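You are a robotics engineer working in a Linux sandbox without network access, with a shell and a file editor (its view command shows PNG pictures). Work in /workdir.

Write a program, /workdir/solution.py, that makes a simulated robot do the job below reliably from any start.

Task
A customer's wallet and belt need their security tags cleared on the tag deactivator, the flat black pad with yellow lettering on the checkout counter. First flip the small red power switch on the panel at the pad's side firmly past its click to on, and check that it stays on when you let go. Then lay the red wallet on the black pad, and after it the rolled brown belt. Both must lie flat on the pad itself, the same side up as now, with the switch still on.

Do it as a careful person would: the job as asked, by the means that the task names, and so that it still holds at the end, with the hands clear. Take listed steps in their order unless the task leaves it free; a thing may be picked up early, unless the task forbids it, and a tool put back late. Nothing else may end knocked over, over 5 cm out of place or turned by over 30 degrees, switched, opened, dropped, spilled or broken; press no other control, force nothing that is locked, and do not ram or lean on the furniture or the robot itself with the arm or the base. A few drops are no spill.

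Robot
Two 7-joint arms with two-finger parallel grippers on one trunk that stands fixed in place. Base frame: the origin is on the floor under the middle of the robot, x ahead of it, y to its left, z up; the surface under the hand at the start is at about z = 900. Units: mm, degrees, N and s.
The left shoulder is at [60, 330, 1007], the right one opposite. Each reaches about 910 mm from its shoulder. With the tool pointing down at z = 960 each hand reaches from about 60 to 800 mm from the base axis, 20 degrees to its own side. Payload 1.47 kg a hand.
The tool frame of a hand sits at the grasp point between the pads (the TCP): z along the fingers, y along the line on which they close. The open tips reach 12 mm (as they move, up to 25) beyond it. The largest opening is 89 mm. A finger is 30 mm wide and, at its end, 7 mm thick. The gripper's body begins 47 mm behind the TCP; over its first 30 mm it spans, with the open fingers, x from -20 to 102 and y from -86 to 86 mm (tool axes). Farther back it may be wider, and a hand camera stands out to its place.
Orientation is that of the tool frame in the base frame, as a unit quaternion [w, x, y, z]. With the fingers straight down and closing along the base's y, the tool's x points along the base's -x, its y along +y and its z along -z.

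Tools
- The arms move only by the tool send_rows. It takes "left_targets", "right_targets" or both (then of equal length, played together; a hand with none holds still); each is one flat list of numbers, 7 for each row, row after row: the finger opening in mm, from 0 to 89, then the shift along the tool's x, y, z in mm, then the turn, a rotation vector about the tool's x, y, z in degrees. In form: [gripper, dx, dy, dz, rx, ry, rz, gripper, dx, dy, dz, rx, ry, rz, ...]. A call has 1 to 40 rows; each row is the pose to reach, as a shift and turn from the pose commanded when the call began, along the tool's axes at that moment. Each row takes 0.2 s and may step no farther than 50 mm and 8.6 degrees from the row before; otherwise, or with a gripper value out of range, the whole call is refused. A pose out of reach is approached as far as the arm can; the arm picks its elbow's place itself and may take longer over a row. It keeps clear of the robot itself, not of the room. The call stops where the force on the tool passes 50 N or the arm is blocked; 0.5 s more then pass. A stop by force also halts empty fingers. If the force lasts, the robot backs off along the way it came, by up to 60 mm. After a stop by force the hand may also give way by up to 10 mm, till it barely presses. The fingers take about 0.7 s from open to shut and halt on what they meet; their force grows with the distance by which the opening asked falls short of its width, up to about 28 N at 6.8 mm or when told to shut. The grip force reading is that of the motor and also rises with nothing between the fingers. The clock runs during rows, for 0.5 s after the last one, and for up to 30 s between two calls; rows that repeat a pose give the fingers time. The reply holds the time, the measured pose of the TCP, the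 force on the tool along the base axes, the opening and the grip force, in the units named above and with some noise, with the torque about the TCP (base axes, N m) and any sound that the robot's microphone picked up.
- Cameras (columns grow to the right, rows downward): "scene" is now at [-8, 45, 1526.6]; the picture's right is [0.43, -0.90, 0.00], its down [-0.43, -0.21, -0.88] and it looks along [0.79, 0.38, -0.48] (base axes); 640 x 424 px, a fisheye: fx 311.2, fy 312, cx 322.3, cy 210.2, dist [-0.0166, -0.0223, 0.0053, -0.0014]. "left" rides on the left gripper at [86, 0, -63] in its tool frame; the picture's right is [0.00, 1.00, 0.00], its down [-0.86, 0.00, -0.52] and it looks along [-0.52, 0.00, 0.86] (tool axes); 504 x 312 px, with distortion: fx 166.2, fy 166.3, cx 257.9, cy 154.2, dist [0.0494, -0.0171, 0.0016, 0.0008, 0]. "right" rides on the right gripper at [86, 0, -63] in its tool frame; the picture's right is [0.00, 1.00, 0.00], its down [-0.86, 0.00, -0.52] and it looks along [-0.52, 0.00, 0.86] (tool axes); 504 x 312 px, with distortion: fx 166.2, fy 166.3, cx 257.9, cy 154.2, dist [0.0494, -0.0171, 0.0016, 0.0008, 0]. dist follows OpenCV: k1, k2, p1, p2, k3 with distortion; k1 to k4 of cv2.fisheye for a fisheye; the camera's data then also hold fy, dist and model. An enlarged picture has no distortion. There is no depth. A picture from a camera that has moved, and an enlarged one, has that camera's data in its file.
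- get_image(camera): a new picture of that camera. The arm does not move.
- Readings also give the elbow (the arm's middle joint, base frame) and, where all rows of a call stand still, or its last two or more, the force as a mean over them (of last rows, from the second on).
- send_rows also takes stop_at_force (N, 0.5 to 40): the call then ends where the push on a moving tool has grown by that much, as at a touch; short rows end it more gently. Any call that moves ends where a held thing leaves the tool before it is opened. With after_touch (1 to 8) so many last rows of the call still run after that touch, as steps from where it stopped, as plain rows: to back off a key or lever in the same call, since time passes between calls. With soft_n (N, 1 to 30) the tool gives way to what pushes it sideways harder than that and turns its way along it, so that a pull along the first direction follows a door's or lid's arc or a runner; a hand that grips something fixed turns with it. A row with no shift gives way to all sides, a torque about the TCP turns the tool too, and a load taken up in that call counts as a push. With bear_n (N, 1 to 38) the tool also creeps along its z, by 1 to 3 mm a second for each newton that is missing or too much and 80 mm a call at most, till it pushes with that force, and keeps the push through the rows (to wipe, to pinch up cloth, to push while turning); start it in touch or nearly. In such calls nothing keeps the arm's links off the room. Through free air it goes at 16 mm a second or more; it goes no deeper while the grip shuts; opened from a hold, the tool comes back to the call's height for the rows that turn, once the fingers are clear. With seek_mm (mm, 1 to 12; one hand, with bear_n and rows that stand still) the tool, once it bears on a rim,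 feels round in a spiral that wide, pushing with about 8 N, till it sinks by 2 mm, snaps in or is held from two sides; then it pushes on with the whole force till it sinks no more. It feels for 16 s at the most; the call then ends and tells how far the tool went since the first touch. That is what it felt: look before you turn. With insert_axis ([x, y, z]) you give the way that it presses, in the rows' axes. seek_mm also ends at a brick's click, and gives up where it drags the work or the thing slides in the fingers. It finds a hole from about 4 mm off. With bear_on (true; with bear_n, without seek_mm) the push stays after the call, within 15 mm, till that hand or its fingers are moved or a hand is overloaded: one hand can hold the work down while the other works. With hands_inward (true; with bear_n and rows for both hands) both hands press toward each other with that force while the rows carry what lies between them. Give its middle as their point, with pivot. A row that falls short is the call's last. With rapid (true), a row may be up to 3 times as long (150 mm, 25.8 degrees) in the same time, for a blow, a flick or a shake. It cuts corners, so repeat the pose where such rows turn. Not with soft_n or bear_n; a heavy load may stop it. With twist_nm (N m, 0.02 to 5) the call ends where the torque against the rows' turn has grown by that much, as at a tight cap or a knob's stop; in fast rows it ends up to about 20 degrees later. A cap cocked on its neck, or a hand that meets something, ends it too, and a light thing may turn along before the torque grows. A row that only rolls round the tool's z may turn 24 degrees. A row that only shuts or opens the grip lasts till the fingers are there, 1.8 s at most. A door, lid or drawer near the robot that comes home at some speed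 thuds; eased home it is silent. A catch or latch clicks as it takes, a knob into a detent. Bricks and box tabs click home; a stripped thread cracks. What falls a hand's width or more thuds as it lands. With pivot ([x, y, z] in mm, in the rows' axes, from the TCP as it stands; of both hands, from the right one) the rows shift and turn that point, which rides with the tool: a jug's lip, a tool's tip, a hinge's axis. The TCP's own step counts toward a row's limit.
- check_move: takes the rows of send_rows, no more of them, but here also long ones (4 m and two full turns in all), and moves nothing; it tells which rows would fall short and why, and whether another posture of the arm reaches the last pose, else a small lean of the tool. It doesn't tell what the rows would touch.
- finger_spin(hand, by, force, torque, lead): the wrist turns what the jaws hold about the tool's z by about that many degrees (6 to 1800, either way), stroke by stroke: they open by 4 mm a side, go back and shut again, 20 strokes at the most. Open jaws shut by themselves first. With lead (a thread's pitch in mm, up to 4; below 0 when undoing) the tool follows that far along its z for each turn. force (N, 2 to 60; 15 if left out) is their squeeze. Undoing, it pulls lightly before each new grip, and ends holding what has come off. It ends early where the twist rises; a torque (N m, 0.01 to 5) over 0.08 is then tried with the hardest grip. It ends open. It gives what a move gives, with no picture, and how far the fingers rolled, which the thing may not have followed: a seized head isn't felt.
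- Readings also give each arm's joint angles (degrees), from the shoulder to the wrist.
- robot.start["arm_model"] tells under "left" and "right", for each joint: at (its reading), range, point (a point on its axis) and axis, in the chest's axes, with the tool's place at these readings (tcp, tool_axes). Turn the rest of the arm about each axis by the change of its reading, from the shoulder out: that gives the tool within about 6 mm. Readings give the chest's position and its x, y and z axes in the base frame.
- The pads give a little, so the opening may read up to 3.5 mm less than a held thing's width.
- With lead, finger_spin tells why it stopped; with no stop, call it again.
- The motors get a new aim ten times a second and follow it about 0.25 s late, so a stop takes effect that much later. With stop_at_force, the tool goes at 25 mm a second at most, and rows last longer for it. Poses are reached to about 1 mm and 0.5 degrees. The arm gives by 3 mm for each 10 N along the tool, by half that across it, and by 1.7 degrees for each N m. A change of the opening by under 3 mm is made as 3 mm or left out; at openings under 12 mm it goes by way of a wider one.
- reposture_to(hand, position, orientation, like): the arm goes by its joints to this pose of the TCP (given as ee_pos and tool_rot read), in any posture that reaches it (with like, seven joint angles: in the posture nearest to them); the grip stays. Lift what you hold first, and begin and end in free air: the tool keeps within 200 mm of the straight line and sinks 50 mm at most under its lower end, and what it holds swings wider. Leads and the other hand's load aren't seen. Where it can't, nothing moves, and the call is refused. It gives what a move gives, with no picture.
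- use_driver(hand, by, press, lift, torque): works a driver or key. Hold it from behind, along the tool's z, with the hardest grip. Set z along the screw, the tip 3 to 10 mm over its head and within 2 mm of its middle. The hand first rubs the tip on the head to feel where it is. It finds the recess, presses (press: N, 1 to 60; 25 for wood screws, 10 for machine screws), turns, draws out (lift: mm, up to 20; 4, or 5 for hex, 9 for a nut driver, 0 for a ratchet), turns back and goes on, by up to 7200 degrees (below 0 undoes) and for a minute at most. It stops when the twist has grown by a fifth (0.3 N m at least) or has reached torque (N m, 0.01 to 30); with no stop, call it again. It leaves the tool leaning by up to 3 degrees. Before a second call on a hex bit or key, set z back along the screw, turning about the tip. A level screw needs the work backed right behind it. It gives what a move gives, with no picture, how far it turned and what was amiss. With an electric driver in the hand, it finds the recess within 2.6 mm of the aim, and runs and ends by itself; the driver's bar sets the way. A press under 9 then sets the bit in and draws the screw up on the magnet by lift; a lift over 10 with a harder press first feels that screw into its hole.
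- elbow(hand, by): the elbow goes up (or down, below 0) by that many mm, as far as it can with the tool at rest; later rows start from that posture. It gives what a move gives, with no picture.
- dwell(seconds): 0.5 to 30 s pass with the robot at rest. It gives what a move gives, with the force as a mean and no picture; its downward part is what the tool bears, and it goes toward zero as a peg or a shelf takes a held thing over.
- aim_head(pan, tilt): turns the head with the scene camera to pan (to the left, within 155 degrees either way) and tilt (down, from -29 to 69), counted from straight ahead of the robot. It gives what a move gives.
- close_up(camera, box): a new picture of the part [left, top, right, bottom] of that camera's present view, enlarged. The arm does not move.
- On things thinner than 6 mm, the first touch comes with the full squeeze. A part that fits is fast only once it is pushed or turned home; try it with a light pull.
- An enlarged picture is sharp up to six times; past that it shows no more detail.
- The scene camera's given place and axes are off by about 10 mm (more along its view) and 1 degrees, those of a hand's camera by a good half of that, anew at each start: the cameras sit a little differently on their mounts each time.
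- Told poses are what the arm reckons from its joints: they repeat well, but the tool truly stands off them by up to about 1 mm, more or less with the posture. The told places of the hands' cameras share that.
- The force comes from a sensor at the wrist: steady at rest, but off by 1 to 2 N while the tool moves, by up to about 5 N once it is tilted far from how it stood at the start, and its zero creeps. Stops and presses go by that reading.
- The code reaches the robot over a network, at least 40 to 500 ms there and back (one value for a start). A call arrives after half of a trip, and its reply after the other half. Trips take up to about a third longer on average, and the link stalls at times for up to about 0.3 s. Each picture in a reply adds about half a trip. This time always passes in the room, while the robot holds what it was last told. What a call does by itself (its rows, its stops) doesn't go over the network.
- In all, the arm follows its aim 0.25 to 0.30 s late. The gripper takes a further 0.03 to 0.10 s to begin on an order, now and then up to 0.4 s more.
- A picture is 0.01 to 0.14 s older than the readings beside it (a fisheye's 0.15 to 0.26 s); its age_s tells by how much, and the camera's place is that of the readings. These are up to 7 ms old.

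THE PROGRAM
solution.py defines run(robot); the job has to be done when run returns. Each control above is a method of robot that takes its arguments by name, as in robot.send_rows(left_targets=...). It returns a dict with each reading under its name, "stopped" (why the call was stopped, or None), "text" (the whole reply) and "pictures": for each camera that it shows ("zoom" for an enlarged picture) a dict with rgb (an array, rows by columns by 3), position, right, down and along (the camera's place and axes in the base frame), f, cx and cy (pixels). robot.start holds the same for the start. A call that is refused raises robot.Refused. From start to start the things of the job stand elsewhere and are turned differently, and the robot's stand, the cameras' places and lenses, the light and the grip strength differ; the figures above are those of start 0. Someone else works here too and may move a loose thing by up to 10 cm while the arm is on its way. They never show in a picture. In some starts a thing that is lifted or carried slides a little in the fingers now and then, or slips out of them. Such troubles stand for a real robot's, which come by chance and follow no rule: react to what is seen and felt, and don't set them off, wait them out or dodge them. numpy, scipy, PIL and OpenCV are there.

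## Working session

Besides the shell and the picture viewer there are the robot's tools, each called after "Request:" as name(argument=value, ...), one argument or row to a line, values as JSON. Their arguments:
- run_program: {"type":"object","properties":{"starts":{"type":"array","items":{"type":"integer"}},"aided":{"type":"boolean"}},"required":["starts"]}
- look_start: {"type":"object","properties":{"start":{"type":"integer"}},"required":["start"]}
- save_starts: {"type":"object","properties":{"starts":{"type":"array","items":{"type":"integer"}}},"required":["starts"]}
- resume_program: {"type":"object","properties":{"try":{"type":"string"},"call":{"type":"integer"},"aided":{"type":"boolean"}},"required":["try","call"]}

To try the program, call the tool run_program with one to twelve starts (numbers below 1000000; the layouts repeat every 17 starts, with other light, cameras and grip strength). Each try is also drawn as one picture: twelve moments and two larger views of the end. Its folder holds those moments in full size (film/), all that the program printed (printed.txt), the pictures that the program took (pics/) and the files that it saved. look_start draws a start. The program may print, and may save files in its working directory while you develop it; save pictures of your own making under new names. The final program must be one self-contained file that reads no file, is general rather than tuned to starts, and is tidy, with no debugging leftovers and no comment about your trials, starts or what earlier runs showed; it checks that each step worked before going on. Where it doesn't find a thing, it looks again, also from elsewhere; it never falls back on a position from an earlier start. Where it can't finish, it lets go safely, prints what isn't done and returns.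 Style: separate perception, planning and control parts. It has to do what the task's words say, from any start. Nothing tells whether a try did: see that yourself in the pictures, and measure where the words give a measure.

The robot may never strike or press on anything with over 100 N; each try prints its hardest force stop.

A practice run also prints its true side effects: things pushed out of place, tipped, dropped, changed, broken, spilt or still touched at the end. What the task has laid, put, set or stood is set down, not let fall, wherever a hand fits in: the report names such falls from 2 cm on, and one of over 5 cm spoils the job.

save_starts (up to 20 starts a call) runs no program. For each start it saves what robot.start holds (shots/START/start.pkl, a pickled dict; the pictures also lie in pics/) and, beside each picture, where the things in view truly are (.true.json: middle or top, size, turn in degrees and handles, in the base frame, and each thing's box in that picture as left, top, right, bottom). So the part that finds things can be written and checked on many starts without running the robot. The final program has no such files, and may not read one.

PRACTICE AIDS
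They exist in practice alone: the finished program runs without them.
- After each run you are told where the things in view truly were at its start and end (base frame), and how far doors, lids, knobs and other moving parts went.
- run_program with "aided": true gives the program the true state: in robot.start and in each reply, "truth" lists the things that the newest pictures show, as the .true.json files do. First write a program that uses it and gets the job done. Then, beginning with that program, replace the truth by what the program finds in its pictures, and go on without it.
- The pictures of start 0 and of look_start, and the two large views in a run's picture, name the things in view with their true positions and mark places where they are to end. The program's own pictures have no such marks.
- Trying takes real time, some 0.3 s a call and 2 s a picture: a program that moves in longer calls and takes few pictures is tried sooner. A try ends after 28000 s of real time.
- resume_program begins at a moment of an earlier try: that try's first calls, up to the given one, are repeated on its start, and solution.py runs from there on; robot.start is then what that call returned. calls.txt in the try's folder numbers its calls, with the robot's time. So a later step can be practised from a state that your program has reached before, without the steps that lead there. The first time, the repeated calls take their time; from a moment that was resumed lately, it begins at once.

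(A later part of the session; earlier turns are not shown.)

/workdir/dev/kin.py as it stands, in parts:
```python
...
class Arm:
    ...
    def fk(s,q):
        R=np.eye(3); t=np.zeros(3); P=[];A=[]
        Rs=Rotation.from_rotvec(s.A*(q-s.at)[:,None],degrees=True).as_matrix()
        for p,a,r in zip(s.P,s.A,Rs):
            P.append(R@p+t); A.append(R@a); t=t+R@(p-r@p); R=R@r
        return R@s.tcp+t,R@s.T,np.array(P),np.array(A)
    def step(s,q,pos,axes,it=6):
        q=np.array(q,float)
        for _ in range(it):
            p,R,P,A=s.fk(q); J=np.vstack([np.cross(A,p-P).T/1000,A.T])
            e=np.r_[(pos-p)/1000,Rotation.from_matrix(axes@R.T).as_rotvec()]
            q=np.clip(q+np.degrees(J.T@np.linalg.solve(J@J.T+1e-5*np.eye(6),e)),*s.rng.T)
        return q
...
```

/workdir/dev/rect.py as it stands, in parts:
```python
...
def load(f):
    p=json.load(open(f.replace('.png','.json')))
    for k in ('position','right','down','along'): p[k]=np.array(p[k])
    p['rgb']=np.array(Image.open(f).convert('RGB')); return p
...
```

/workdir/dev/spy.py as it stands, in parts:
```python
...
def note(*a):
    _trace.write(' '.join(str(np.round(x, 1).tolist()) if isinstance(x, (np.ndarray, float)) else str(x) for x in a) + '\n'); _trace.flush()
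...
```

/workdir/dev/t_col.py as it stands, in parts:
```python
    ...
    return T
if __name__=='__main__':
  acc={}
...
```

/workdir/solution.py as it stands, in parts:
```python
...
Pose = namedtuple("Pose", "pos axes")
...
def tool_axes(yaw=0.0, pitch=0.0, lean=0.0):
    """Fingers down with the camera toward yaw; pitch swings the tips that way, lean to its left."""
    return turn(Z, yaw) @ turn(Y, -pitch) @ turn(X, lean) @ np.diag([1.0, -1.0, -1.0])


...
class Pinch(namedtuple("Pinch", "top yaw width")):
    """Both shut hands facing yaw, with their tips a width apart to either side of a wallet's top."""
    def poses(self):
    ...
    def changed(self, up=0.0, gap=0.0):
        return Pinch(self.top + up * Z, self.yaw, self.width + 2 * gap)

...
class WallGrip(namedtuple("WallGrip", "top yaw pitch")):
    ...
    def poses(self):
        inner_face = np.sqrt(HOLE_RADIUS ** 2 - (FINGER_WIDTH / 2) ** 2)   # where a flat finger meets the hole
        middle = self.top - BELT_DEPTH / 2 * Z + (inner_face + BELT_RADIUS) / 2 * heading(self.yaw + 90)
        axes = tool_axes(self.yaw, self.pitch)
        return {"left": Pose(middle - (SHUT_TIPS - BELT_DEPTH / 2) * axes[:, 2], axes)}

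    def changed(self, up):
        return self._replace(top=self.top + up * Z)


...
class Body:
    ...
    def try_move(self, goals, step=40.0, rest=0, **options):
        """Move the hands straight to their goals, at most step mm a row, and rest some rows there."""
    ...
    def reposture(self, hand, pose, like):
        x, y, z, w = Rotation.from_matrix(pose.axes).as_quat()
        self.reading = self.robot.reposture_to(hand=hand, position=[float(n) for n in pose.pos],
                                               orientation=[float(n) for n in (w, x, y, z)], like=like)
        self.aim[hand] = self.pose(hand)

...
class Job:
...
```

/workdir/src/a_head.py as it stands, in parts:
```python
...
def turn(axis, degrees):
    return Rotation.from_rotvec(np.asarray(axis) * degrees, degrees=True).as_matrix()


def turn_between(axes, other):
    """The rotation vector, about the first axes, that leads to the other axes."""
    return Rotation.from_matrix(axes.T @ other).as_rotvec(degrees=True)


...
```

```bash
cd /workdir && cat src/e_control.py src/f_job.py
```

```text
# ----------------------------------------------------------------------------------------
# Control
# ----------------------------------------------------------------------------------------

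def row_to(origin, pose, opening):
    shift = origin.axes.T @ (pose.pos - origin.pos)
    return [float(number) for number in (opening, *shift, *turn_between(origin.axes, pose.axes))]


class Body:
    """The arms, head and cameras. It keeps each hand's commanded pose, since rows count from it."""

    def __init__(self, robot):
        self.robot = robot
        self.reading = robot.start
        self.aim = {hand: self.pose(hand) for hand in SIDES}
        self.opening = dict.fromkeys(SIDES, WIDE_OPEN)
        self.corrections = dict.fromkeys(("scene", *SIDES), Correction())
        self.sounds = []

    def pose(self, hand):
        w, x, y, z = self.reading[hand + "_tool_rot"]
        return Pose(np.array(self.reading[hand + "_ee_pos"]), Rotation.from_quat([x, y, z, w]).as_matrix())

    def force(self, hand):
        return np.array(self.reading[hand + "_contact_force"])

    def width(self, hand):
        return self.reading[hand + "_opening"]

    def squeeze(self):
        """The force with which something pushes the two hands apart."""
        way = unit(self.pose("left").pos - self.pose("right").pos)
        return (self.force("left") - self.force("right")) @ way / 2

    def play(self, tracks, **options):
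        """Play one pose a row for each hand; tell whether the hands got to the end."""
        for first in range(0, len(next(iter(tracks.values()))), MAX_ROWS):
            part = {hand: track[first:first + MAX_ROWS] for hand, track in tracks.items()}
            rows = {hand + "_targets": [number for pose in track
                                        for number in row_to(self.aim[hand], pose, self.opening[hand])]
                    for hand, track in part.items()}
            self.reading = self.robot.send_rows(**rows, **options)
            self.sounds.append(str(self.reading.get("heard", "")))
            short = [hand for hand in part if self.reading["stopped"] or f"{hand} hand out of reach" in self.reading["text"]]
            for hand, track in part.items():
                self.aim[hand] = self.pose(hand) if hand in short else track[-1]
            if short:
                return False
        return True

    def try_move(self, goals, step=40.0, rest=0, **options):
        """Move the hands straight to their goals, at most step mm a row, and rest some rows there."""
        spans = {hand: (goal.pos - self.aim[hand].pos, turn_between(self.aim[hand].axes, goal.axes))
                 for hand, goal in goals.items()}
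        count = int(max(max(np.linalg.norm(shift) / step, np.linalg.norm(swing) / 8.0)
                        for shift, swing in spans.values())) + 1
        shares = np.minimum(np.arange(1, count + rest + 1) / count, 1.0)
        return self.play({hand: [Pose(self.aim[hand].pos + share * shift, self.aim[hand].axes @ turn(swing, share))
                                 for share in shares] for hand, (shift, swing) in spans.items()}, **options)

    def move(self, goals, **options):
        if not self.try_move(goals, **options):
            raise Setback(self.reading["stopped"] or "a hand fell short of its goal")

    def settle(self, *hands):
        """Let free hands come to rest, and count the next rows from where they truly are."""
        self.try_move({hand: self.aim[hand] for hand in hands}, rest=2)
        self.aim.update({hand: self.pose(hand) for hand in hands})

    def grip(self, hand, opening):
        self.opening[hand] = opening
        self.try_move({hand: self.aim[hand]}, rest=4)

    def can_reach(self, routes):
        """Whether each hand could pass through its poses from where it is."""
        rows = {hand + "_targets": [number for pose in route for number in row_to(self.aim[hand], pose, 0.0)]
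                for hand, route in routes.items()}
        try:
            return "fall short" not in self.robot.check_move(**rows)["text"]
        except self.robot.Refused:
            return False

    def reposture(self, hand, pose, like):
        x, y, z, w = Rotation.from_matrix(pose.axes).as_quat()
        self.reading = self.robot.reposture_to(hand=hand, position=[float(n) for n in pose.pos],
                                               orientation=[float(n) for n in (w, x, y, z)], like=like)
        self.aim[hand] = self.pose(hand)

    def aim_head(self, pan, tilt):
        self.reading = self.robot.aim_head(pan=float(pan), tilt=float(tilt))

    def look(self, camera):
        picture = self.robot.get_image(camera=camera)["pictures"][camera]
        return View(camera, picture, self.corrections[camera])

    def enlarge(self, view, centre, half):
        """A new, enlarged picture of a level patch; the camera has to stand as it did for view."""
        picture = self.robot.close_up(camera=view.camera, box=view.box_round(centre, half))["pictures"]["zoom"]
        return View(view.camera, picture, self.corrections[view.camera])


# ----------------------------------------------------------------------------------------
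# The job
# ----------------------------------------------------------------------------------------

PARK = {hand: Pose(np.array([300.0, side * 350.0, 1220.0]), tool_axes()) for hand, side in SIDES.items()}
PARK_JOINTS = [0.0, -40.0, 0.0, 110.0, 0.0, 108.0, 0.0]
# Where the left hand looks over the counter from (place, yaw, pitch); the right one mirrors it.
LOOKOUTS = [((400, 190, 1100), -25, 28), ((430, 200, 1090), -85, 10),
            ((600, 130, 1060), -10, 35), ((520, 170, 1080), 45, 5)]
HEAD_PANS = (5.0, 30.0, -20.0)
WORKPLACE, WORKPLACE_HALF = np.array([590.0, 0.0, COUNTER_Z]), 350.0
SQUEEZE = 11.0          # each hand aims this far into the wallet; the arms' give makes it about 10 N
MAX_ATTEMPTS = 12


class Job:
    def __init__(self, robot):
        self.body = Body(robot)
        self.pad = None
        self.lever_off = None
        self.undone = ["switch the deactivator on", "lay the wallet on the pad", "lay the belt on the pad"]

    def work(self):
        """Look, do the first step that is not done, and look again, until all of them are."""
        for attempt in range(MAX_ATTEMPTS + 1):
            try:
                self.park()
                if self.pad is None:
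                    self.get_bearings(attempt)
                scene = self.look()
                steps = self.open_steps(scene)
                self.undone = list(steps)
                if not steps or attempt == MAX_ATTEMPTS:
                    return
                steps[self.undone[0]](scene)
            except (Setback, self.body.robot.Refused) as setback:
                print(f"Setback: {setback}")

    def open_steps(self, scene):
        pad, wallet, belt = scene.pad, scene.wallet, scene.belt
        switched = (scene.lever - self.lever_off) @ heading(pad.yaw) > 8
        belt_laid = belt is not None and pad_margin(pad, belt) > 2 and (wallet is None or apart(wallet, belt) > -2)
        wallet_laid = (wallet is not None and pad_margin(pad, wallet) > 2
                       and (belt_laid or apart(wallet, belt_place(pad, wallet)) > 6))
        steps = {"switch the deactivator on": (switched, self.switch_on),
                 "lay the wallet on the pad": (wallet_laid, self.lay_wallet),
                 "lay the belt on the pad": (belt_laid, self.lay_belt)}
        return {name: step for name, (done, step) in steps.items() if not done}

    # -- Looking --

    def park(self):
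        """Take the hands up and out of the scene camera's way."""
        body = self.body
        low = [hand for hand in SIDES if body.aim[hand].pos[2] < COUNTER_Z + 140]
        for rise in (25.0, 90.0) if low else ():
            body.try_move({hand: withdrawn(hand, body.aim[hand], rise) for hand in low}, step=rise / 3)
        if self.pad is None or not body.try_move(PARK):
            for hand in SIDES:
                body.reposture(hand, PARK[hand], PARK_JOINTS)

    def overviews(self):
        for pan in HEAD_PANS:
            self.body.aim_head(pan, 45.0)
            yield self.body.enlarge(self.body.look("scene"), turn(Z, pan) @ WORKPLACE, WORKPLACE_HALF)

    def lookout_views(self, shift=np.zeros(3)):
        for place, yaw, pitch in LOOKOUTS:
            self.body.try_move({hand: Pose((place + shift) * (1, side, 1), tool_axes(side * yaw, pitch))
                                for hand, side in SIDES.items()}, rest=2)
            yield from map(self.body.look, SIDES)

    def get_bearings(self, attempt):
        """Find the pad and calibrate the three cameras on it; a later attempt looks from other places."""
        for overview in self.overviews():
            pad = find_pad(overview, WORKPLACE, 500.0)
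            if pad is not None:
                break
        else:
            raise Setback("the pad is not to be seen")
        views = [overview, *self.lookout_views(attempt % 3 * np.array([20.0, -10.0, 5.0]))]
        self.body.corrections = calibrate(views, pad)
        self.pad = find_pad(View("scene", overview.picture, self.body.corrections["scene"]), pad.top, 200.0)
        if self.pad is None:
            raise Setback("the pad is not to be seen")
        self.park()

    def look(self):
        """Where the lever and the goods are; what one view does not show is sought in further ones."""
        lever = wallet = belt = clutter = None
        for view in chain(self.overviews(), self.lookout_views()):
            clutter = find_clutter(view, WORKPLACE, 450.0) if clutter is None else clutter
            lever = find_lever(view, self.pad) if lever is None else lever
            wallet = wallet or find_lying(find_wallet, WALLET_SIZE, view, self.pad, WORKPLACE, WORKPLACE_HALF)
            belt = belt or find_lying(find_belt, BELT_SIZE, view, self.pad, WORKPLACE, WORKPLACE_HALF)
            if lever is not None and wallet and belt:
                break
        if view.camera != "scene":
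            self.park()
        if lever is None:
            raise Setback("the switch is not to be seen")
        if self.lever_off is None:
            self.lever_off = lever
        return Scene(self.pad, lever, wallet, belt, clutter)

    def first_in_reach(self, routes):
        for route in routes[:8]:
            stages = [hold.poses() for hold in (route[0].changed(up=45.0), *route)]
            if self.body.can_reach({hand: [stage[hand] for stage in stages] for hand in stages[0]}):
                return route
        raise Setback("no way to take it is in reach")

    # -- The switch --

    def switch_on(self, scene):
        body, pad = self.body, scene.pad
        body.opening["right"] = 0.0
        body.move(switch_poses(pad, scene.lever, -28.0, up=45.0), rest=2)
        lever = find_lever(body.look("right"), pad)
        if lever is None or np.linalg.norm(lever - scene.lever) > 20:
            raise Setback("the hand's camera does not show the switch")
        body.move(switch_poses(pad, lever, -16.0), step=8.0, stop_at_force=8.0)
        at_rest = body.force("right")
        body.sounds.clear()
        for along in np.arange(5.0, 26.0, 1.5):
            arrived = body.try_move(switch_poses(pad, lever, along), step=1.0, stop_at_force=38.0)
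            push = (at_rest - body.force("right")) @ heading(pad.yaw)
            if "click" in " ".join(body.sounds) or push > 38 or not arrived:
                break
        if push < 10:
            body.try_move(switch_poses(pad, lever, along + 12.0), step=0.7, stop_at_force=6.0)
        body.try_move(switch_poses(pad, lever, -16.0), step=6.0)

    # -- The wallet --

    def lay_wallet(self, scene):
        if scene.wallet is None:
            raise Setback("the wallet is not to be seen")
        route = self.hover_over_wallet(scene)
        body, start = self.body, route[0]
        beside, held = start.changed(gap=PINCH_GAP), [pinch.changed(gap=-SQUEEZE) for pinch in route]
        body.move(beside.changed(up=26.0).poses(), step=10.0)
        body.settle(*SIDES)
        body.move(beside.poses(), step=3.0, stop_at_force=5.0)
        at_rest = body.squeeze()
        last = beside
        for pinch, step in zip(held, (3.0, 8.0, 18.0, 15.0, 4.0)):
            arrived = body.play(last.tracks_to(pinch, step))
            last = pinch
            note('squeeze', body.squeeze() - at_rest)
            if not arrived or body.squeeze() - at_rest < 3.5:
                body.try_move({hand: aim._replace(pos=aim.pos + 18 * SIDES[hand] * heading(last.yaw + 90)) for hand, aim in body.aim.items()}, step=4.0)
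                raise Setback("the hands do not hold the wallet")
        body.play(last.tracks_to(route[-1].changed(gap=5.0), 3.0))

    def hover_over_wallet(self, scene):
        """Bring both hands over the wallet, following it if it has been moved, and give the route."""
        body, wallet, hover = self.body, scene.wallet, None
        body.opening.update(left=0.0, right=0.0)
        route = self.first_in_reach(wallet_routes(scene, wallet))
        hover = route[0].changed(up=130.0, gap=60.0)
        body.move(hover.poses())
        for _ in range(4):
            last, hover = hover, route[0].changed(up=45.0, gap=PINCH_GAP + 6)
            if not body.play(last.tracks_to(hover, 25.0)):
                raise Setback("the hands did not get over the wallet")
            sightings = [find_lying(find_wallet, WALLET_SIZE, body.look(hand), scene.pad, wallet.top, 110.0)
                         for hand in SIDES]
            note('wallet seen', *[(s.top.round(1).tolist(), round(s.yaw, 1)) if s else None for s in sightings])
            expected, wallet = wallet, mean_wallet([seen for seen in sightings if seen])
            if wallet is None:
                raise Setback("the hands' cameras do not show the wallet")
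            route = self.first_in_reach(wallet_routes(scene, wallet))
            if np.linalg.norm(wallet.top - expected.top) < 12 and abs(route[0].yaw - hover.yaw) < 10:
                return route
        raise Setback("the wallet does not stay in one place")

    # -- The belt --

    def lay_belt(self, scene):
        if scene.belt is None:
            raise Setback("the belt is not to be seen")
        body = self.body
        start, *way, end = self.hover_over_belt(scene)
        body.move(start.changed(up=BELT_DEPTH + 8).poses(), step=10.0)
        body.settle("left")
        body.move(start.poses(), step=3.0, stop_at_force=5.0)
        body.grip("left", 0.0)
        for hold, step in zip(way, (8.0, 20.0, 15.0)):
            if not 24 < body.width("left") < 42 or not body.try_move(hold.poses(), step=step):
                body.grip("left", BELT_OPENING)
                raise Setback("the hand does not hold the belt")
        body.try_move(end.changed(up=-4.0).poses(), step=2.0, stop_at_force=4.0)
        body.grip("left", BELT_OPENING)

    def hover_over_belt(self, scene):
        """Bring the left hand over the belt, following it if it has been moved, and give the route."""
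        body, belt = self.body, scene.belt
        body.opening["left"] = BELT_OPENING
        route = self.first_in_reach(belt_routes(scene, belt))
        body.move(route[0].changed(up=130.0).poses())
        for _ in range(4):
            body.move(route[0].changed(up=50.0).poses(), step=25.0, rest=2)
            expected, belt = belt, find_lying(find_belt, BELT_SIZE, body.look("left"), scene.pad, belt.top, 110.0)
            if belt is None:
                raise Setback("the hand's camera does not show the belt")
            note('belt seen', belt.top, route[0].yaw, route[0].pitch)
            route = self.first_in_reach(belt_routes(scene, belt))
            if np.linalg.norm(belt.top - expected.top) < 10:
                return route
        raise Setback("the belt does not stay in one place")


def run(robot):
    job = Job(robot)
    job.work()
    print("Not done: " + "; ".join(job.undone) if job.undone else "Done: the switch is on, wallet and belt lie on the pad.")
```

```bash
cd /workdir && cat src/b_camera.py src/c_things.py
```

```text
# ----------------------------------------------------------------------------------------
# Perception: cameras
# ----------------------------------------------------------------------------------------

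Correction = namedtuple("Correction", "mount white", defaults=(np.zeros(6), np.ones(3)))


class View:
    """A picture and its camera's place, corrected for the camera's mount and colour cast."""

    def __init__(self, camera, picture, correction=Correction()):
        self.camera, self.picture = camera, picture
        self.rgb = (picture["rgb"] / correction.white).astype(np.float32)
        told = np.stack([picture["right"], picture["down"], picture["along"]], 1)
        self.pos = picture["position"] + told @ correction.mount[:3]
        self.axes = told @ turn(correction.mount[3:], 1.0)

    def pixels(self, points):
        picture = self.picture
        x, y, z = np.moveaxis((np.asarray(points) - self.pos) @ self.axes, -1, 0)
        dist = picture.get("dist", np.zeros(5))
        if picture.get("model") == "fisheye":
            radius = np.maximum(np.hypot(x, y), 1e-9)
            angle = np.arctan2(radius, z)
            scale = angle * np.polyval([*dist[::-1], 1.0], angle ** 2) / radius
            x, y = x * scale, y * scale
        else:
            x, y = np.clip(np.array([x, y]) / np.maximum(z, 1e-3), -2.0, 2.0)
            k1, k2, p1, p2, k3 = dist
            r2 = x * x + y * y
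            scale = np.polyval([k3, k2, k1, 1.0], r2)
            x, y = (x * scale + 2 * p1 * x * y + p2 * (r2 + 2 * x * x),
                    y * scale + 2 * p2 * x * y + p1 * (r2 + 2 * y * y))
        return np.stack([picture["cx"] + picture["f"] * x,
                         picture["cy"] + picture.get("fy", picture["f"]) * y], -1)

    def sample(self, grid):
        """The colours at a grid of points, and which of the points the picture holds."""
        u, v = np.moveaxis(self.pixels(grid).astype(np.float32), -1, 0)
        height, width = self.rgb.shape[:2]
        seen = (u >= 1) & (u <= width - 2) & (v >= 1) & (v <= height - 2)
        seen &= unit(grid - self.pos) @ self.axes[:, 2] > 0.5
        return cv2.remap(self.rgb, u, v, cv2.INTER_LINEAR, borderMode=cv2.BORDER_REPLICATE), seen

    def onto_plane(self, points, z):
        """Where the lines of sight through the points meet a level plane."""
        sight = np.asarray(points) - self.pos
        return self.pos + sight * ((z - self.pos[2]) / sight[..., 2:])

    def box_round(self, centre, half):
        """The part of the picture that shows a level patch, as close_up wants it."""
        pixels = self.pixels(plane_grid(centre, half, np.min(half) / 2)).reshape(-1, 2)
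        size = np.array(self.rgb.shape[1::-1])
        low = np.clip(pixels.min(0), 0, size - 24)
        high = np.clip(pixels.max(0), low + 24, size)
        return [int(edge) for edge in (*low, *high)]


def landmarks(view, grid):
    """Distinct spots of a picture, laid flat on a plane: their places and descriptions."""
    colours, seen = view.sample(grid)
    if view.camera != "scene":
        sight = unit(grid - view.pos) @ view.axes
        seen &= sight[..., 1] < 0.15 * sight[..., 2]          # the gripper fills the rest
        seen &= np.linalg.norm(grid - view.pos, axis=-1) < 500
    grey = cv2.cvtColor(colours, cv2.COLOR_RGB2GRAY).clip(0, 255).astype(np.uint8)
    sift = cv2.SIFT_create(contrastThreshold=0.015, enable_precise_upscale=True)
    spots = [spot for spot in sift.detect(grey, seen.astype(np.uint8)) if spot.size < 14]
    spots, descriptions = sift.compute(grey, spots)
    step = grid[1, 0, 0] - grid[0, 0, 0]
    places = [grid[0, 0] + step * np.array([spot.pt[1], spot.pt[0], 0.0]) for spot in spots]
    return np.array(places), descriptions


def matched_sights(views, grid):
    """Landmarks that two views share: the views' numbers and both lines of sight in camera axes."""
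    marks = [landmarks(view, grid) for view in views]
    pairs, sights = [], []
    for i, j in combinations(range(len(views)), 2):
        if min(len(marks[i][0]), len(marks[j][0])) < 2 or np.linalg.norm(views[i].pos - views[j].pos) < 40:
            continue
        for best, second in cv2.BFMatcher().knnMatch(marks[i][1], marks[j][1], k=2):
            first, other = marks[i][0][best.queryIdx], marks[j][0][best.trainIdx]
            if best.distance < 0.75 * second.distance and np.linalg.norm(first - other) < 70:
                pairs.append((i, j))
                sights.append([(first - views[i].pos) @ views[i].axes, (other - views[j].pos) @ views[j].axes])
    return np.array(pairs), unit(np.array(sights).reshape(-1, 2, 3))


def white_of(views):
    """The colour that a camera gives to light grey things."""
    colours = np.concatenate([view.picture["rgb"][::4, ::4].reshape(-1, 3) for view in views]).astype(float)
    low, high = colours.min(1), colours.max(1)
    greys = colours[(low > 0.75 * high) & (low > 80) & (high < 250)]
    return np.median(greys / greys.mean(1, keepdims=True), 0) if len(greys) else np.ones(3)


def calibrate(views, pad):
    """The corrections with which the lines of sight to shared landmarks meet, the pad's on its top."""
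    cameras = sorted({view.camera for view in views})
    pairs, sights = matched_sights(views, plane_grid(pad.point(-180, 0, -5), (340, 340), 0.8))
    if len(pairs) < 100:
        raise Setback("the cameras share too few landmarks")
    which = np.array([cameras.index(view.camera) for view in views])
    places, frames = np.array([view.pos for view in views]), np.array([view.axes for view in views])
    usual = np.tile([10.0, 10.0, 10.0, 1.0, 1.0, 1.0], len(cameras))

    def meetings(errors):
        """By how much each two lines of sight miss each other, and where."""
        errors = errors.reshape(-1, 6)[which]
        starts = places + np.einsum("nij,nj->ni", frames, errors[:, :3])
        turned = frames @ Rotation.from_rotvec(errors[:, 3:], degrees=True).as_matrix()
        way, other_way = np.einsum("npij,npj->pni", turned[pairs], sights)
        between = starts[pairs[:, 1]] - starts[pairs[:, 0]]
        normal = np.cross(way, other_way)
        depth = np.sum(np.cross(between, other_way) * normal, 1) / np.sum(normal * normal, 1)
        return np.sum(between * unit(normal), 1), starts[pairs[:, 0]] + depth[:, None] * way

    def misses(errors, on_pad):
        apart, points = meetings(errors)
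        return np.concatenate([apart, 0.5 * (points[on_pad, 2] - pad.top[2]), 0.3 * errors / usual])

    errors, on_pad = np.zeros(len(usual)), np.zeros(len(pairs), bool)
    for tolerance in (8.0, 2.0, 1.0, 0.5):
        errors = least_squares(misses, errors, args=(on_pad,), loss="cauchy", f_scale=tolerance, x_scale=usual).x
        apart, points = meetings(errors)
        on_pad = np.all(np.abs(pad.local(points)) < (*PAD_SIZE[:2] / 2 + 10, 15), 1)
    for number, camera in enumerate(cameras):
        if np.sum((np.abs(apart) < 1.0) & (which[pairs] == number).any(1)) < 30:
            raise Setback(f"the {camera} camera could not be calibrated")
    return {camera: Correction(mount, white_of([view for view in views if view.camera == camera]))
            for camera, mount in zip(cameras, errors.reshape(-1, 6))}


# ----------------------------------------------------------------------------------------
# Perception: things
# ----------------------------------------------------------------------------------------

# For each colour: the range of its hue (0 red, 1 yellow), its least saturation and brightness.
TINTS = {"red": (-0.35, 0.1, 0.3, 45), "brown": (0.13, 0.5, 0.15, 30), "yellow": (0.6, 1.3, 0.35, 70)}


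def tinted(view, grid, tint):
    """Which points of a grid show in that colour."""
    colours, seen = view.sample(grid)
    red, green, blue = np.moveaxis(cv2.GaussianBlur(colours, (3, 3), 0), -1, 0)
    chroma = red - np.minimum(green, blue)
    low, high, saturation, brightness = TINTS[tint]
    return (seen & (green - blue > low * chroma) & (green - blue < high * chroma)
            & (chroma > saturation * red) & (red > brightness))


def opened(mask, size):
    """The mask without what is narrower than size."""
    return cv2.morphologyEx(mask.astype(np.uint8), cv2.MORPH_OPEN, np.ones((size, size)))


def largest_patch(mask):
    _, labels, stats, _ = cv2.connectedComponentsWithStats(mask.astype(np.uint8), connectivity=4)
    return (labels == 1 + np.argmax([*stats[1:, cv2.CC_STAT_AREA], 0])).astype(np.uint8)


def best_match(mask, grid, inside, around):
    """Where a mask best fills one template and leaves a second one empty, and how well (up to 1)."""
    template = (inside / inside.sum() - around / around.sum()).astype(np.float32)
    scores = cv2.filter2D(mask.astype(np.float32), -1, template, borderType=cv2.BORDER_CONSTANT)
    best = np.unravel_index(scores.argmax(), scores.shape)
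    return scores[best], grid[best]


def find_pad(view, centre, half):
    """The pad, by the yellow lettering in its middle, whose lines run along its width."""
    grid = plane_grid(at_height(centre, COUNTER_Z + PAD_SIZE[2]), half, 2.0)
    radius = np.linalg.norm(plane_grid(np.zeros(3), 100, 2.0), axis=-1)
    colours, seen = view.sample(grid)
    dark = seen & (colours.max(-1) < 0.6 * np.percentile(colours[seen].min(-1), 90))
    yellow = tinted(view, grid, "yellow") & (cv2.blur(dark.astype(np.float32), (61, 61)) > 0.7)
    score, middle = best_match(yellow, grid, radius < 50, (radius > 70) & (radius < 100))
    if score < 0.06:
        return None
    grid = plane_grid(middle, 80, 0.5)
    letters = grid[tinted(view, grid, "yellow")] - middle
    yaw = max(np.arange(-45, 45, 0.5),
              key=lambda yaw: np.sum(np.histogram(letters @ heading(yaw), np.arange(-90, 90, 2))[0] ** 2))
    extent = np.percentile(letters @ turn(Z, yaw), (0.5, 99.5), axis=0)
    return pad_at(middle + turn(Z, yaw) @ extent.mean(0), yaw)


def find_lever(view, pad):
    """The middle of the switch's red lever on the panel to the pad's right."""
    panel = panel_of(pad)
    grid = plane_grid(at_height(panel.top, COUNTER_Z + LEVER_HEIGHT), 120, 1.0)
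    lever = grid[largest_patch(tinted(view, grid, "red") & (panel.gap(grid) < -5)) > 0]
    return lever.mean(0) if 80 < len(lever) < 900 else None


def find_wallet(view, centre, half):
    """The wallet with its top at the height of centre, within half of it."""
    grid = plane_grid(centre, np.add(half, 70), 3.0)
    red = tinted(view, grid, "red")
    matches = []
    for yaw in range(-90, 90, 10):
        gap = wallet_at(centre, yaw).gap(plane_grid(centre, 90, 3.0))
        matches.append((*best_match(red, grid, gap < 0, (gap > 8) & (gap < 22)), yaw))
    score, top, yaw = max(matches, key=lambda match: match[0])
    if score < 0.5:
        return None
    wallet = wallet_at(top, yaw)
    for margin in (16.0, 6.0):
        wallet = fit_wallet(view, wallet, margin)
    return wallet


def extents(view, thing):
    """How far a thing's silhouette, laid on the plane of its top, reaches each way."""
    rim = thing.outline()
    foot = view.onto_plane(rim - (thing.size[2] - 2) * Z, thing.top[2])
    return np.max(np.vstack([rim, foot]) @ COMPASS.T, 0)


def fit_wallet(view, guess, margin):
    """Fit the wallet's silhouette to the red that lies within a margin round the guessed one."""
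    grid = plane_grid(guess.top, 110, 1.0)
    red = grid[opened(tinted(view, grid, "red"), 3) > 0] @ COMPASS.T
    shown = red[np.all(red < extents(view, guess) + margin, 1)].max(0)

    def moved(change):
        return wallet_at(guess.top + (change[0], change[1], 0.0), guess.yaw + change[2])

    return moved(least_squares(lambda change: extents(view, moved(change)) - shown,
                               np.zeros(3), loss="cauchy", f_scale=1.5).x)


def find_belt(view, centre, half):
    """The belt with its top at the height of centre: a brown ring whose coils share their middle."""
    grid = plane_grid(centre, np.add(half, 70), 2.0)
    radius = np.linalg.norm(plane_grid(np.zeros(3), 76, 2.0), axis=-1)
    score, middle = best_match(tinted(view, grid, "brown"), grid, (radius > 32) & (radius < BELT_RADIUS - 2),
                               (radius > BELT_RADIUS + 12) & (radius < BELT_RADIUS + 28))
    if score < 0.45:
        return None
    grid = plane_grid(middle, 75, 0.5)
    shade = np.log(cv2.GaussianBlur(view.sample(grid)[0].sum(-1), (0, 0), 1.2) + 30)
    brown = tinted(view, grid, "brown")
    points, slopes = grid[brown], np.stack([*np.gradient(shade), 0 * shade], -1)[brown]
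    strengths, normals = np.linalg.norm(slopes, axis=1), unit(slopes + 1e-9)

    def roundness(spot, tolerance):
        """How much edge within the ring runs round the spot."""
        offsets = points - at_height(spot, middle[2])
        ring = np.clip((BELT_RADIUS - HOLE_RADIUS) / 2 - np.abs(np.linalg.norm(offsets, axis=1)
                                                              - (BELT_RADIUS + HOLE_RADIUS) / 2), 0, 2)
        return np.sum(strengths * ring * np.exp(-(np.cross(offsets, normals)[:, 2] / tolerance) ** 2))

    spot = max(plane_grid(middle, 16, 4.0).reshape(-1, 3), key=lambda spot: roundness(spot, 6.0))[:2]
    spot = minimize(lambda spot: -roundness(spot, 4.0), spot, method="Powell", options={"xtol": 0.01}).x
    return belt_at(at_height(spot, middle[2]))


def find_lying(finder, size, view, pad, centre, half):
    """Find a thing that lies on the counter or, seen a little nearer, on the pad."""
    thing = finder(view, at_height(centre, COUNTER_Z + size[2]), half)
    if thing is not None:
        raised = view.onto_plane(thing.top, pad.top[2] + size[2])
        if pad.gap(raised) < 0:
            return finder(view, raised, 20.0)
    return thing


def mean_wallet(sightings):
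    if not sightings:
        return None
    yaws = np.array([wallet.yaw for wallet in sightings])
    return wallet_at(np.mean([wallet.top for wallet in sightings], 0), yaws[0] + np.mean(wrap(yaws - yaws[0], 180.0)))


def find_clutter(view, centre, half):
    """The points of the counter on which something may stand, since they do not show bare and even."""
    grid = plane_grid(at_height(centre, COUNTER_Z + 20), half, 3.0)
    colours, seen = view.sample(grid)
    colours = cv2.GaussianBlur(colours, (3, 3), 0)
    low, high = colours.min(-1), colours.max(-1)
    plain = (seen & (low > 0.45 * np.percentile(low[seen], 90)) & (low > 0.85 * high)
             & (np.hypot(*np.gradient(np.log(low + 10))) < 0.07))
    counter = cv2.convexHull(cv2.findNonZero(opened(plain, 13)))
    taken = cv2.fillConvexPoly(np.zeros(plain.shape, np.uint8), counter, 1) > largest_patch(opened(plain, 3))
    return grid[cv2.erode(opened(taken, 7), np.ones((3, 3))) > 0]
```

```bash
cd /workdir && cat dev/kin.py dev/t_kin.py dev/spy.py dev/summ.py dev/off.py dev/t_plan.py dev/build.sh; ls runs | tail -5; cat shots/2/pics/000_scene.true.json | head -c 2500
```

```text
import pickle,numpy as np
from scipy.spatial.transform import Rotation
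from scipy.optimize import least_squares
_st=pickle.load(open('/workdir/shots/0/start.pkl','rb'))
class Arm:
    def __init__(s,hand):
        m=_st['arm_model'][hand]; s.at=np.array(m['at']); s.P=np.array(m['point'])+(0,0,1007.1); s.A=np.array(m['axis']); s.A/=np.linalg.norm(s.A,axis=1)[:,None]
        s.tcp=np.array(m['tcp'])+(0,0,1007.1); s.T=np.array(m['tool_axes']).T; s.rng=np.array(m['range'])
    def fk(s,q):
        R=np.eye(3); t=np.zeros(3); P=[];A=[]
        Rs=Rotation.from_rotvec(s.A*(q-s.at)[:,None],degrees=True).as_matrix()
        for p,a,r in zip(s.P,s.A,Rs):
            P.append(R@p+t); A.append(R@a); t=t+R@(p-r@p); R=R@r
        return R@s.tcp+t,R@s.T,np.array(P),np.array(A)
    def step(s,q,pos,axes,it=6):
        q=np.array(q,float)
        for _ in range(it):
            p,R,P,A=s.fk(q); J=np.vstack([np.cross(A,p-P).T/1000,A.T])
            e=np.r_[(pos-p)/1000,Rotation.from_matrix(axes@R.T).as_rotvec()]
            q=np.clip(q+np.degrees(J.T@np.linalg.solve(J@J.T+1e-5*np.eye(6),e)),*s.rng.T)
        return q
    def solve(s,pos,axes,elbow,q0):
        def f(q):
            p,R,P,A=s.fk(q); return np.r_[pos-p,300*Rotation.from_matrix(axes@R.T).as_rotvec(),0.01*(P[3]-elbow)]
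        return least_squares(f,q0,bounds=s.rng.T).x
exec(open('/workdir/dev/off.py').read()); exec(open('/workdir/dev/kin.py').read())
np.set_printoptions(precision=0,suppress=True,linewidth=170)
a=Arm('left')
print(a.fk(np.array([-5.4, -36.0, 0.3, 105.7, 0.2, 110.3, -5.1]))[2][[2,3]])
for pos in ((340,350,1200),):
  for el in ((0,330,1300),(0,480,1260),(30,560,1200),(60,610,1100)):
    for q0 in ([0,-40,0,110,0,108,0],[-90,40,90,110,0,108,0],[60,-40,-60,110,0,108,0]):
        q=a.solve(np.array(pos,float),tool_axes(),np.array(el),np.array(q0,float)); print(el,q,a.fk(q)[2][3],a.fk(q)[2][2])
for s in range(17):
    st=pickle.load(open(f'shots/{s}/start.pkl','rb')); print(s,np.array(st['left_ee_pos']),np.array(st['left_elbow']),np.array(st['left_joint angles']))


# ---- development recorder ----
import pickle as _pickle, time as _time, traceback as _tb
_trace = open('trace.txt', 'w')
def note(*a):
    _trace.write(' '.join(str(np.round(x, 1).tolist()) if isinstance(x, (np.ndarray, float)) else str(x) for x in a) + '\n'); _trace.flush()
class _Spy:
    def __init__(s, robot):
        s._r = robot; s.start = robot.start; s.Refused = robot.Refused; s.log = []; s.n = 0
    def __getattr__(s, name):
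        f = getattr(s._r, name)
        def call(**kw):
            s.n += 1
            try: r = f(**kw)
            except s.Refused as e:
                note(s.n, name, 'REFUSED', e); raise
            if r['pictures']:
                s.log.append(dict(n=s.n, camera=kw['camera'], zoom=name == 'close_up', pic=list(r['pictures'].values())[0], truth=r.get('truth')))
                note(s.n, name, kw['camera'], *[f"{t['name'][7:]}{t['centre']}y{t['yaw']}t{t['tilt']}" for t in r.get('truth') or [] if t['name'].startswith('tagged')])
            elif name == 'check_move': note(s.n, name, r['text'][:110].replace('\n', ' '))
            else:
                hs = [h for h in SIDES if h + '_targets' in kw or kw.get('hand') == h]
                usual = ('left_', 'right_', 'chest', 'head', 'left joints', 'right joints', 'stopped', 'text', 'truth', 'pictures', 'stops so')
                note(s.n, name, 't', r['t'], *[f"{h[0]}{r[h+'_ee_pos']} F{r[h+'_contact_force']} o{r[h+'_opening']}/{r[h+'_grip_force']}" for h in hs],
                     *([f"J{r[h+'_joint angles']}" for h in hs] if name == 'reposture_to' else []),
                     {k: str(v)[:90] for k, v in r.items() if k != 't' and not k.startswith(usual)} or '', (r['stopped'] or '')[:90])
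            return r
        return call
_run = run
def run(robot):
    spy = _Spy(robot)
    try: _run(spy)
    finally: _pickle.dump(spy.log, open('log.pkl', 'wb'))
import sys,re,glob
for d in sys.argv[1:]:
    L=open(d+'/trace.txt').read().split('\n'); print('==',d)
    truth=None; sq=[]
    for l in L:
        m=re.search(r'wallet\[(\S+), (\S+), (\S+)\]y(\S+?)t(\d+)',l); b=re.search(r'belt\[(\S+), (\S+), (\S+)\]y(\S+?)t(\d+)',l)
        if m:
            w=tuple(float(x) for x in m.groups())
            if truth!=w: print('  W',w,l.split()[0]); truth=w
        if b:
            bb=tuple(float(x) for x in b.groups())
            if globals().get('tb')!=bb: print('  B',bb,l.split()[0]); tb=bb
        if l.startswith('squeeze'): sq.append(l.split()[1]); continue
        if sq and not re.match(r'\d+ send_rows',l): print('  sq',*sq); sq=[]
        if 'seen' in l or 'NOTE' in l: print('  ',l.replace('np.float64','')[:150])
        elif re.search('passed its|blocked|REFUSED|out of reach|fall short|left the|thud|slid|slip',l): print('  !!',l[:260])
    tb=None
import pickle,glob,time,sys,os
src=''.join(open(f).read() for f in sorted(glob.glob('/workdir/src/*.py')))
exec(compile(src,'sol','exec'))
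from PIL import Image
def loadlog(d): return pickle.load(open(d+'/log.pkl','rb'))
def save(a,f): Image.fromarray(np.clip(a,0,255).astype(np.uint8)).save(f)
def top(a): return a[::-1,::-1]
exec(open('/workdir/dev/off.py').read())
np.set_printoptions(precision=0,suppress=True,linewidth=170)
PINCH_DEPTH=12.
for PINCH_LEAN,PINCH_PITCH in ((16,25),(16,22),(16,20),(20,22)):
  line=f'{PINCH_LEAN} {PINCH_PITCH}'
  for px,py in ((760,-20),(810,-20),(810,30),(810,80),(810,130)):
    pad=pad_at(np.array([px,py,922.]),0)
    line+=' |'
    for wy in (0,90):
        w=wallet_at(np.array([450.,0,919]),wy)
        sc=Scene(pad,np.array([px-42.,py-175,968]),w,None,np.array([[0.,900,920]]))
        R=[r for r in wallet_routes(sc,w) if abs(r[0].yaw)<1][0]
        line+=f' c{Room(sc,w).clearance(R[-1].changed(gap=5),0):.0f} r{min(map(spare_reach,R)):.0f}'
  print(line)
cd /workdir && cat src/*.py dev/spy.py > solution.py && python -m py_compile solution.py
020_start37
020_start38
020_start39
021_start36
021_start39
{"time_s": 0.0, "things": [{"name": "tag deactivator power switch", "centre": [754.0, -95.0, 964.0], "handles": [[751.0, -95.0, 969.0]], "moves": "turns", "axis": [0.0, 1.0, 0.0], "pivot": [760.0, -95.0, 950.0], "now": -25.0, "shut_open": [-25.0, 25.0]}, {"name": "tagged wallet", "centre": [356.0, 222.0, 909.0], "size": [113.0, 90.0, 19.0], "yaw": 73.0, "tilt": 0, "foot_top_z": [900.0, 919.0], "box": [276, 131, 339, 183]}, {"name": "tag deactivator pad", "top": [810.0, 80.0, 922.0], "size": [290.0, 210.0], "yaw": -90.0}, {"name": "tagged belt", "centre": [354.0, 69.0, 917.0], "size": [94.0, 94.0, 34.0], "yaw": -133.0, "tilt": 0, "foot_top_z": [900.0, 934.0], "box": [346, 155, 392, 198]}, {"name": "cash register clear key", "centre": [567.0, -610.0, 1057.0], "handles": [[565.0, -610.0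, 1061.0]], "moves": "slides", "axis": [0.4, 0.0, -0.91], "now": -0.0, "shut_open": [0.0, 5.0], "box": [614, 169, 626, 189]}, {"name": "cash register drawer", "centre": [474.0, -700.0, 931.0], "handles": [[338.0, -700.0, 950.0]], "moves": "slides", "axis": [-1.0, 0.0, 0.0], "now": 0.0, "shut_open": [0.0, 260.0], "box": [564, 229, 656, 315]}, {"name": "cash register cash key", "centre": [567.0, -790.0, 1057.0], "handles": [[565.0, -790.0, 1061.0]], "moves": "slides", "axis": [0.4, 0.0, -0.91], "now": -0.0, "shut_open": [0.0, 5.0], "box": [644, 194, 650, 206]}, {"name": "priced polish tin", "centre": [568.0, 220.0, 912.0], "size": [77.0, 77.0, 24.0], "yaw": -90.0, "tilt": 0, "foot_top_z": [900.0, 924.0], "box": [325, 87, 354, 111]}]}
```

```bash
cd /workdir && ls runs/021_start36 runs/021_start36/film; python - <<'E'
import json,glob
for s in range(17):
    T=json.load(open(f'shots/{s}/pics/000_scene.true.json'))['things']
    d={t['name']:t for t in T}
    print(s,'W',d['tagged wallet']['centre'][:2],d['tagged wallet']['yaw'],'B',d['tagged belt']['centre'][:2],'P',d['tag deactivator pad']['top'][:2],[ (t['name'],t.get('centre',t.get('top'))[:2]) for t in T if not t['name'].startswith(('tag','cash'))])
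E
```

```text
runs/021_start36:
calls.txt
film
film.png
log.pkl
pics
printed.txt
solution.py
trace.txt

runs/021_start36/film:
00_0s.png
01_7s.png
02_7s.png
03_9s.png
04_12s.png
05_16s.png
06_16s.png
07_19s.png
08_23s.png
09_25s.png
10_25s.png
11_25s.png
0 W [494.0, 107.0] 52.0 B [461.0, -39.0] P [760.0, 80.0] [('priced polish tin', [550.0, 245.0])]
1 W [419.0, 215.0] -1.0 B [406.0, -25.0] P [760.0, 80.0] []
2 W [356.0, 222.0] 73.0 B [354.0, 69.0] P [810.0, 80.0] [('priced polish tin', [568.0, 220.0])]
3 W [521.0, 3.0] 115.0 B [338.0, -71.0] P [760.0, 80.0] [('priced polish tin', [550.0, 150.0])]
4 W [393.0, 166.0] -124.0 B [586.0, -107.0] P [760.0, 30.0] [('priced polish tin', [550.0, 104.0])]
5 W [313.0, 148.0] -100.0 B [560.0, 56.0] P [760.0, 30.0] [('priced polish tin', [550.0, 206.0])]
6 W [535.0, -24.0] 90.0 B [374.0, -33.0] P [760.0, 30.0] [('priced polish tin', [550.0, 119.0])]
7 W [465.0, -70.0] 133.0 B [313.0, -63.0] P [760.0, 30.0] [('priced polish tin', [513.0, 170.0])]
8 W [410.0, 224.0] 15.0 B [453.0, 33.0] P [760.0, 130.0] [('priced polish tin', [550.0, 224.0])]
9 W [548.0, -57.0] -117.0 B [352.0, -120.0] P [760.0, 30.0] [('priced polish tin', [550.0, 95.0])]
10 W [388.0, -45.0] -38.0 B [564.0, -45.0] P [760.0, -20.0] [('priced polish tin', [490.0, 120.0])]
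11 W [363.0, 104.0] 134.0 B [618.0, -97.0] P [810.0, 80.0] []
12 W [409.0, 227.0] -79.0 B [580.0, 14.0] P [760.0, 80.0] [('priced polish tin', [587.0, 220.0])]
13 W [504.0, -53.0] -7.0 B [366.0, 124.0] P [760.0, -20.0] [('priced polish tin', [502.0, 120.0])]
14 W [427.0, 107.0] -5.0 B [380.0, -161.0] P [810.0, 30.0] [('priced polish tin', [600.0, 135.0])]
15 W [377.0, 176.0] 62.0 B [543.0, -90.0] P [810.0, 30.0] [('priced polish tin', [522.0, 170.0])]
16 W [333.0, 122.0] -141.0 B [518.0, 17.0] P [760.0, 30.0] [('priced polish tin', [550.0, 210.0])]
```

```bash
cd /workdir && python dev/t_kin.py | tail -17; grep -n "elbow" runs/021_start36/trace.txt | head -3; cat solution.py | tail -60 | head -30
```

```text
0 [ 360.  155. 1252.] [  59.  366. 1303.] [  58.  -16.  -20.   83.   -6.  111. -144.]
1 [ 286.  145. 1317.] [  49.  348. 1304.] [  46.  -14.   -5.   69.   -1.  125. -139.]
2 [ 363.  147. 1245.] [  83.  387. 1298.] [  82.  -19.  -36.   84.  -12.  111. -137.]
3 [ 364.  143. 1188.] [  53.  394. 1298.] [  64.  -21.  -24.   99.   -8.  100. -140.]
4 [ 369.  130. 1230.] [  67.  362. 1303.] [  64.  -14.  -24.   86.   -6.  107. -141.]
5 [ 365.  142. 1222.] [  57.  373. 1302.] [  60.  -17.  -21.   90.   -6.  106. -142.]
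6 [ 311.   78. 1282.] [  64.  320. 1304.] [  39.   -8.    5.   71.    1.  117. -136.]
7 [ 314.   64. 1239.] [  51.  333. 1305.] [  41.  -12.    4.   83.    1.  108. -134.]
8 [ 354.  169. 1256.] [  66.  389. 1299.] [  71.  -19.  -29.   84.  -10.  113. -140.]
9 [ 373.  118. 1235.] [  63.  335. 1305.] [  42.  -10.   -6.   83.   -1.  108. -145.]
10 [ 374.  116. 1240.] [  66.  332. 1305.] [  41.  -10.   -6.   81.   -1.  108. -145.]
11 [ 304.  100. 1296.] [  62.  330. 1305.] [  44.  -10.   -1.   70.   -0.  120. -137.]
12 [ 364.  144. 1187.] [  49.  390. 1298.] [  61.  -21.  -22.   99.   -8.  100. -140.]
13 [ 303.  104. 1269.] [  39.  343. 1304.] [  38.  -15.    3.   80.    1.  114. -138.]
14 [ 382.   85. 1220.] [  73.  317. 1304.] [  32.   -7.    4.   82.    0.  105. -143.]
15 [ 300.  112. 1258.] [  30.  355. 1302.] [  41.  -18.    1.   85.    0.  112. -138.]
16 [ 307.   89. 1268.] [  52.  338. 1304.] [  44.  -12.   -0.   78.    0.  114. -136.]
        body, belt = self.body, scene.belt
        body.opening["left"] = BELT_OPENING
        route = self.first_in_reach(belt_routes(scene, belt))
        body.move(route[0].changed(up=130.0).poses())
        for _ in range(4):
            body.move(route[0].changed(up=50.0).poses(), step=25.0, rest=2)
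            expected, belt = belt, find_lying(find_belt, BELT_SIZE, body.look("left"), scene.pad, belt.top, 110.0)
            if belt is None:
                raise Setback("the hand's camera does not show the belt")
            note('belt seen', belt.top, route[0].yaw, route[0].pitch)
            route = self.first_in_reach(belt_routes(scene, belt))
            if np.linalg.norm(belt.top - expected.top) < 10:
                return route
        raise Setback("the belt does not stay in one place")


def run(robot):
    job = Job(robot)
    job.work()
    print("Not done: " + "; ".join(job.undone) if job.undone else "Done: the switch is on, wallet and belt lie on the pad.")
def run(robot):
    job=Job(robot); b=job.body
    job.park()
    note(b.reading['left_elbow'],b.reading['right_elbow'],b.reading['left_joint angles'])
    for pan,tilt in ((90,25),(150,25),(-150,25),(-90,25),(150,65),(100,65)):
        b.aim_head(pan,tilt); b.look('scene')


# ---- development recorder ----
import pickle as _pickle, time as _time, traceback as _tb
```

```bash
cd /workdir && python - <<'E'
import re
s=open('dev/spy.py').read()
s=s.replace('''o{r[h+'_opening']}/{r[h+'_grip_force']}" for h in hs]''','''o{r[h+'_opening']}/{r[h+'_grip_force']} E{[round(v) for v in r[h+'_elbow']]}" for h in hs]''')
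open('dev/spy.py','w').write(s)
E
cat > dev/e15.py <<'E'

def run(robot):
    job=Job(robot); b=job.body
    def rep(tag): note('NOTE',tag,np.array(b.reading['left_elbow']),np.array(b.reading['left_joint angles']),b.reading['stopped'])
    P=Pose(np.array([340.,350,1200]),tool_axes())
    b.reposture('left',P,[80,-53,-35,103,-32,120,40]); rep('park')
    b.reposture('right',Pose(np.array([340.,-350,1200]),tool_axes()),[0.0, -40.0, 0.0, 110.0, 0.0, 108.0, 0.0])
    b.try_move({'left':P},rest=8); rep('rest')
    b.opening['left']=0.
    for top,yaw in (((450,100,919),0),((356,222,919),30),((313,148,919),0),((690,60,941),-10)):
        p=Pinch(np.array(top,float),yaw,90.)
        b.try_move({'left':p.changed(up=130,gap=60).poses()['left']}); rep(f'hover {top}')
        if b.reading['left_elbow'][0]<-40: break
        b.try_move({'left':p.changed(up=60,gap=10).poses()['left']}); rep(f'low {top}')
        b.try_move({'left':P}); rep('park')
E
cat src/*.py dev/e15.py dev/spy.py > solution.py
```

```text
(no output)
```

Request:
run_program(
  starts=[36],
  aided=true,
)

```text
start 36: the program ran to its end; ended at 18 s after 7 calls; force stops 0; side effects: none; picture: runs/022_start36/film.png
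truly, at the start (base frame, mm): tagged wallet middle [356.0, 221.0, 909.0], turned 73.0 degrees; tag deactivator pad top [810.0, 80.0, 922.0], turned -90.0 degrees; tagged belt middle [354.0, 69.0, 917.0], turned -133.0 degrees; cash register clear key middle [567.0, -610.0, 1057.0], slid to -0.0 (shut 0.0, open 5.0); priced polish tin middle [568.0, 220.0, 912.0], turned -90.0 degrees; cash register drawer middle [474.0, -700.0, 931.0], slid to 0.0 (shut 0.0, open 260.0); cash register cash key middle [567.0, -790.0, 1057.0], slid to -0.0 (shut 0.0, open 5.0)
truly, at the end (base frame, mm): tagged wallet middle [356.0, 221.0, 909.0], turned 73.0 degrees; tag deactivator pad top [810.0, 80.0, 922.0], turned -90.0 degrees; tagged belt middle [354.0, 69.0, 917.0], turned -133.0 degrees; priced polish tin middle [568.0, 220.0, 912.0], turned -90.0 degrees; cash register clear key middle [567.0, -610.0, 1057.0], slid to -0.0 (shut 0.0, open 5.0)
truly, parts that move: cash register clear key slides from 0 (shut) to 5 (open) mm: -0 at the start, -0 to -0 on the way, -0 at the end; cash register drawer slides from 0 (shut) to 260 (open) mm: 0 at the start, 0 to 0 on the way, 0 at the end; cash register cash key slides from 0 (shut) to 5 (open) mm: -0 at the start, -0 to -0 on the way, -0 at the end
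```

```bash
cd /workdir && grep NOTE runs/022_*/trace.txt | cut -c1-200
```

```text
NOTE park [38.1, 528.2, 1228.1] [75.0, -50.1, -34.5, 103.7, -29.3, 117.5, 36.5] None
NOTE rest [37.0, 528.3, 1228.0] [74.7, -50.1, -34.3, 103.8, -29.1, 117.4, 36.9] None
NOTE hover (450, 100, 919) [50.0, 574.0, 1178.1] [78.7, -61.8, -46.4, 140.0, -48.8, 64.0, 49.5] None
NOTE low (450, 100, 919) [74.1, 554.0, 1202.1] [82.7, -54.4, -54.3, 147.1, -56.6, 50.1, 58.7] None
NOTE park [39.1, 529.0, 1226.9] [75.5, -50.4, -34.3, 103.8, -29.6, 117.7, 37.3] None
NOTE hover (356, 222, 919) [-97.0, 577.0, 1060.1] [54.5, -89.3, -17.6, 157.1, -38.8, 88.8, 70.7] None
```

```bash
cd /workdir && cat > dev/t_kin2.py <<'E'
exec(open('/workdir/dev/off.py').read()); exec(open('/workdir/dev/kin.py').read())
np.set_printoptions(precision=0,suppress=True,linewidth=170)
a=Arm('left'); print(a.rng.T)
def follow(q,goal,n=25):
    p,R,*_=a.fk(q); sw=turn_between(R,goal.axes); out=[]
    for s in np.linspace(0,1,n+1)[1:]:
        q=a.step(q,p+s*(goal.pos-p),R@turn(sw,s),2); out.append(q)
    return out
if __name__=='__main__':
  q=np.array([74.7, -50.1, -34.3, 103.8, -29.1, 117.4, 36.9]); P=Pose(np.array([340.,350,1200]),tool_axes())
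  for top,yaw in (((450,100,919),0),((356,222,919),30)):
    p=Pinch(np.array(top,float),yaw,90.)
    for g in (p.changed(up=130,gap=60).poses()['left'],p.changed(up=60,gap=10).poses()['left'],P):
        q=follow(q,g)[-1]; print(a.fk(q)[2][3],q, 'wrist',a.fk(q)[2][5])
E
python dev/t_kin2.py
```

```text
[[-175. -116. -175.   -3. -175.  -95. -175.]
 [ 175.  118.  175.  181.  175.  178.  175.]]
[  49.  575. 1176.] [ 79. -62. -46. 140. -49.  64.  49.] wrist [ 303.  342. 1246.]
[  73.  555. 1202.] [ 83. -55. -54. 147. -57.  50.  58.] wrist [ 312.  299. 1178.]
[  40.  529. 1228.] [ 76. -50. -35. 104. -30. 118.  37.] wrist [ 279.  396. 1447.]
[ -97.  578. 1059.] [ 55. -90. -18. 157. -39.  89.  70.] wrist [ 121.  381. 1252.]
[ -87.  578. 1080.] [ 55. -85. -25. 168. -46.  76.  78.] wrist [ 153.  344. 1186.]
[  39.  529. 1228.] [ 76. -50. -35. 104. -30. 118.  37.] wrist [ 279.  396. 1447.]
```

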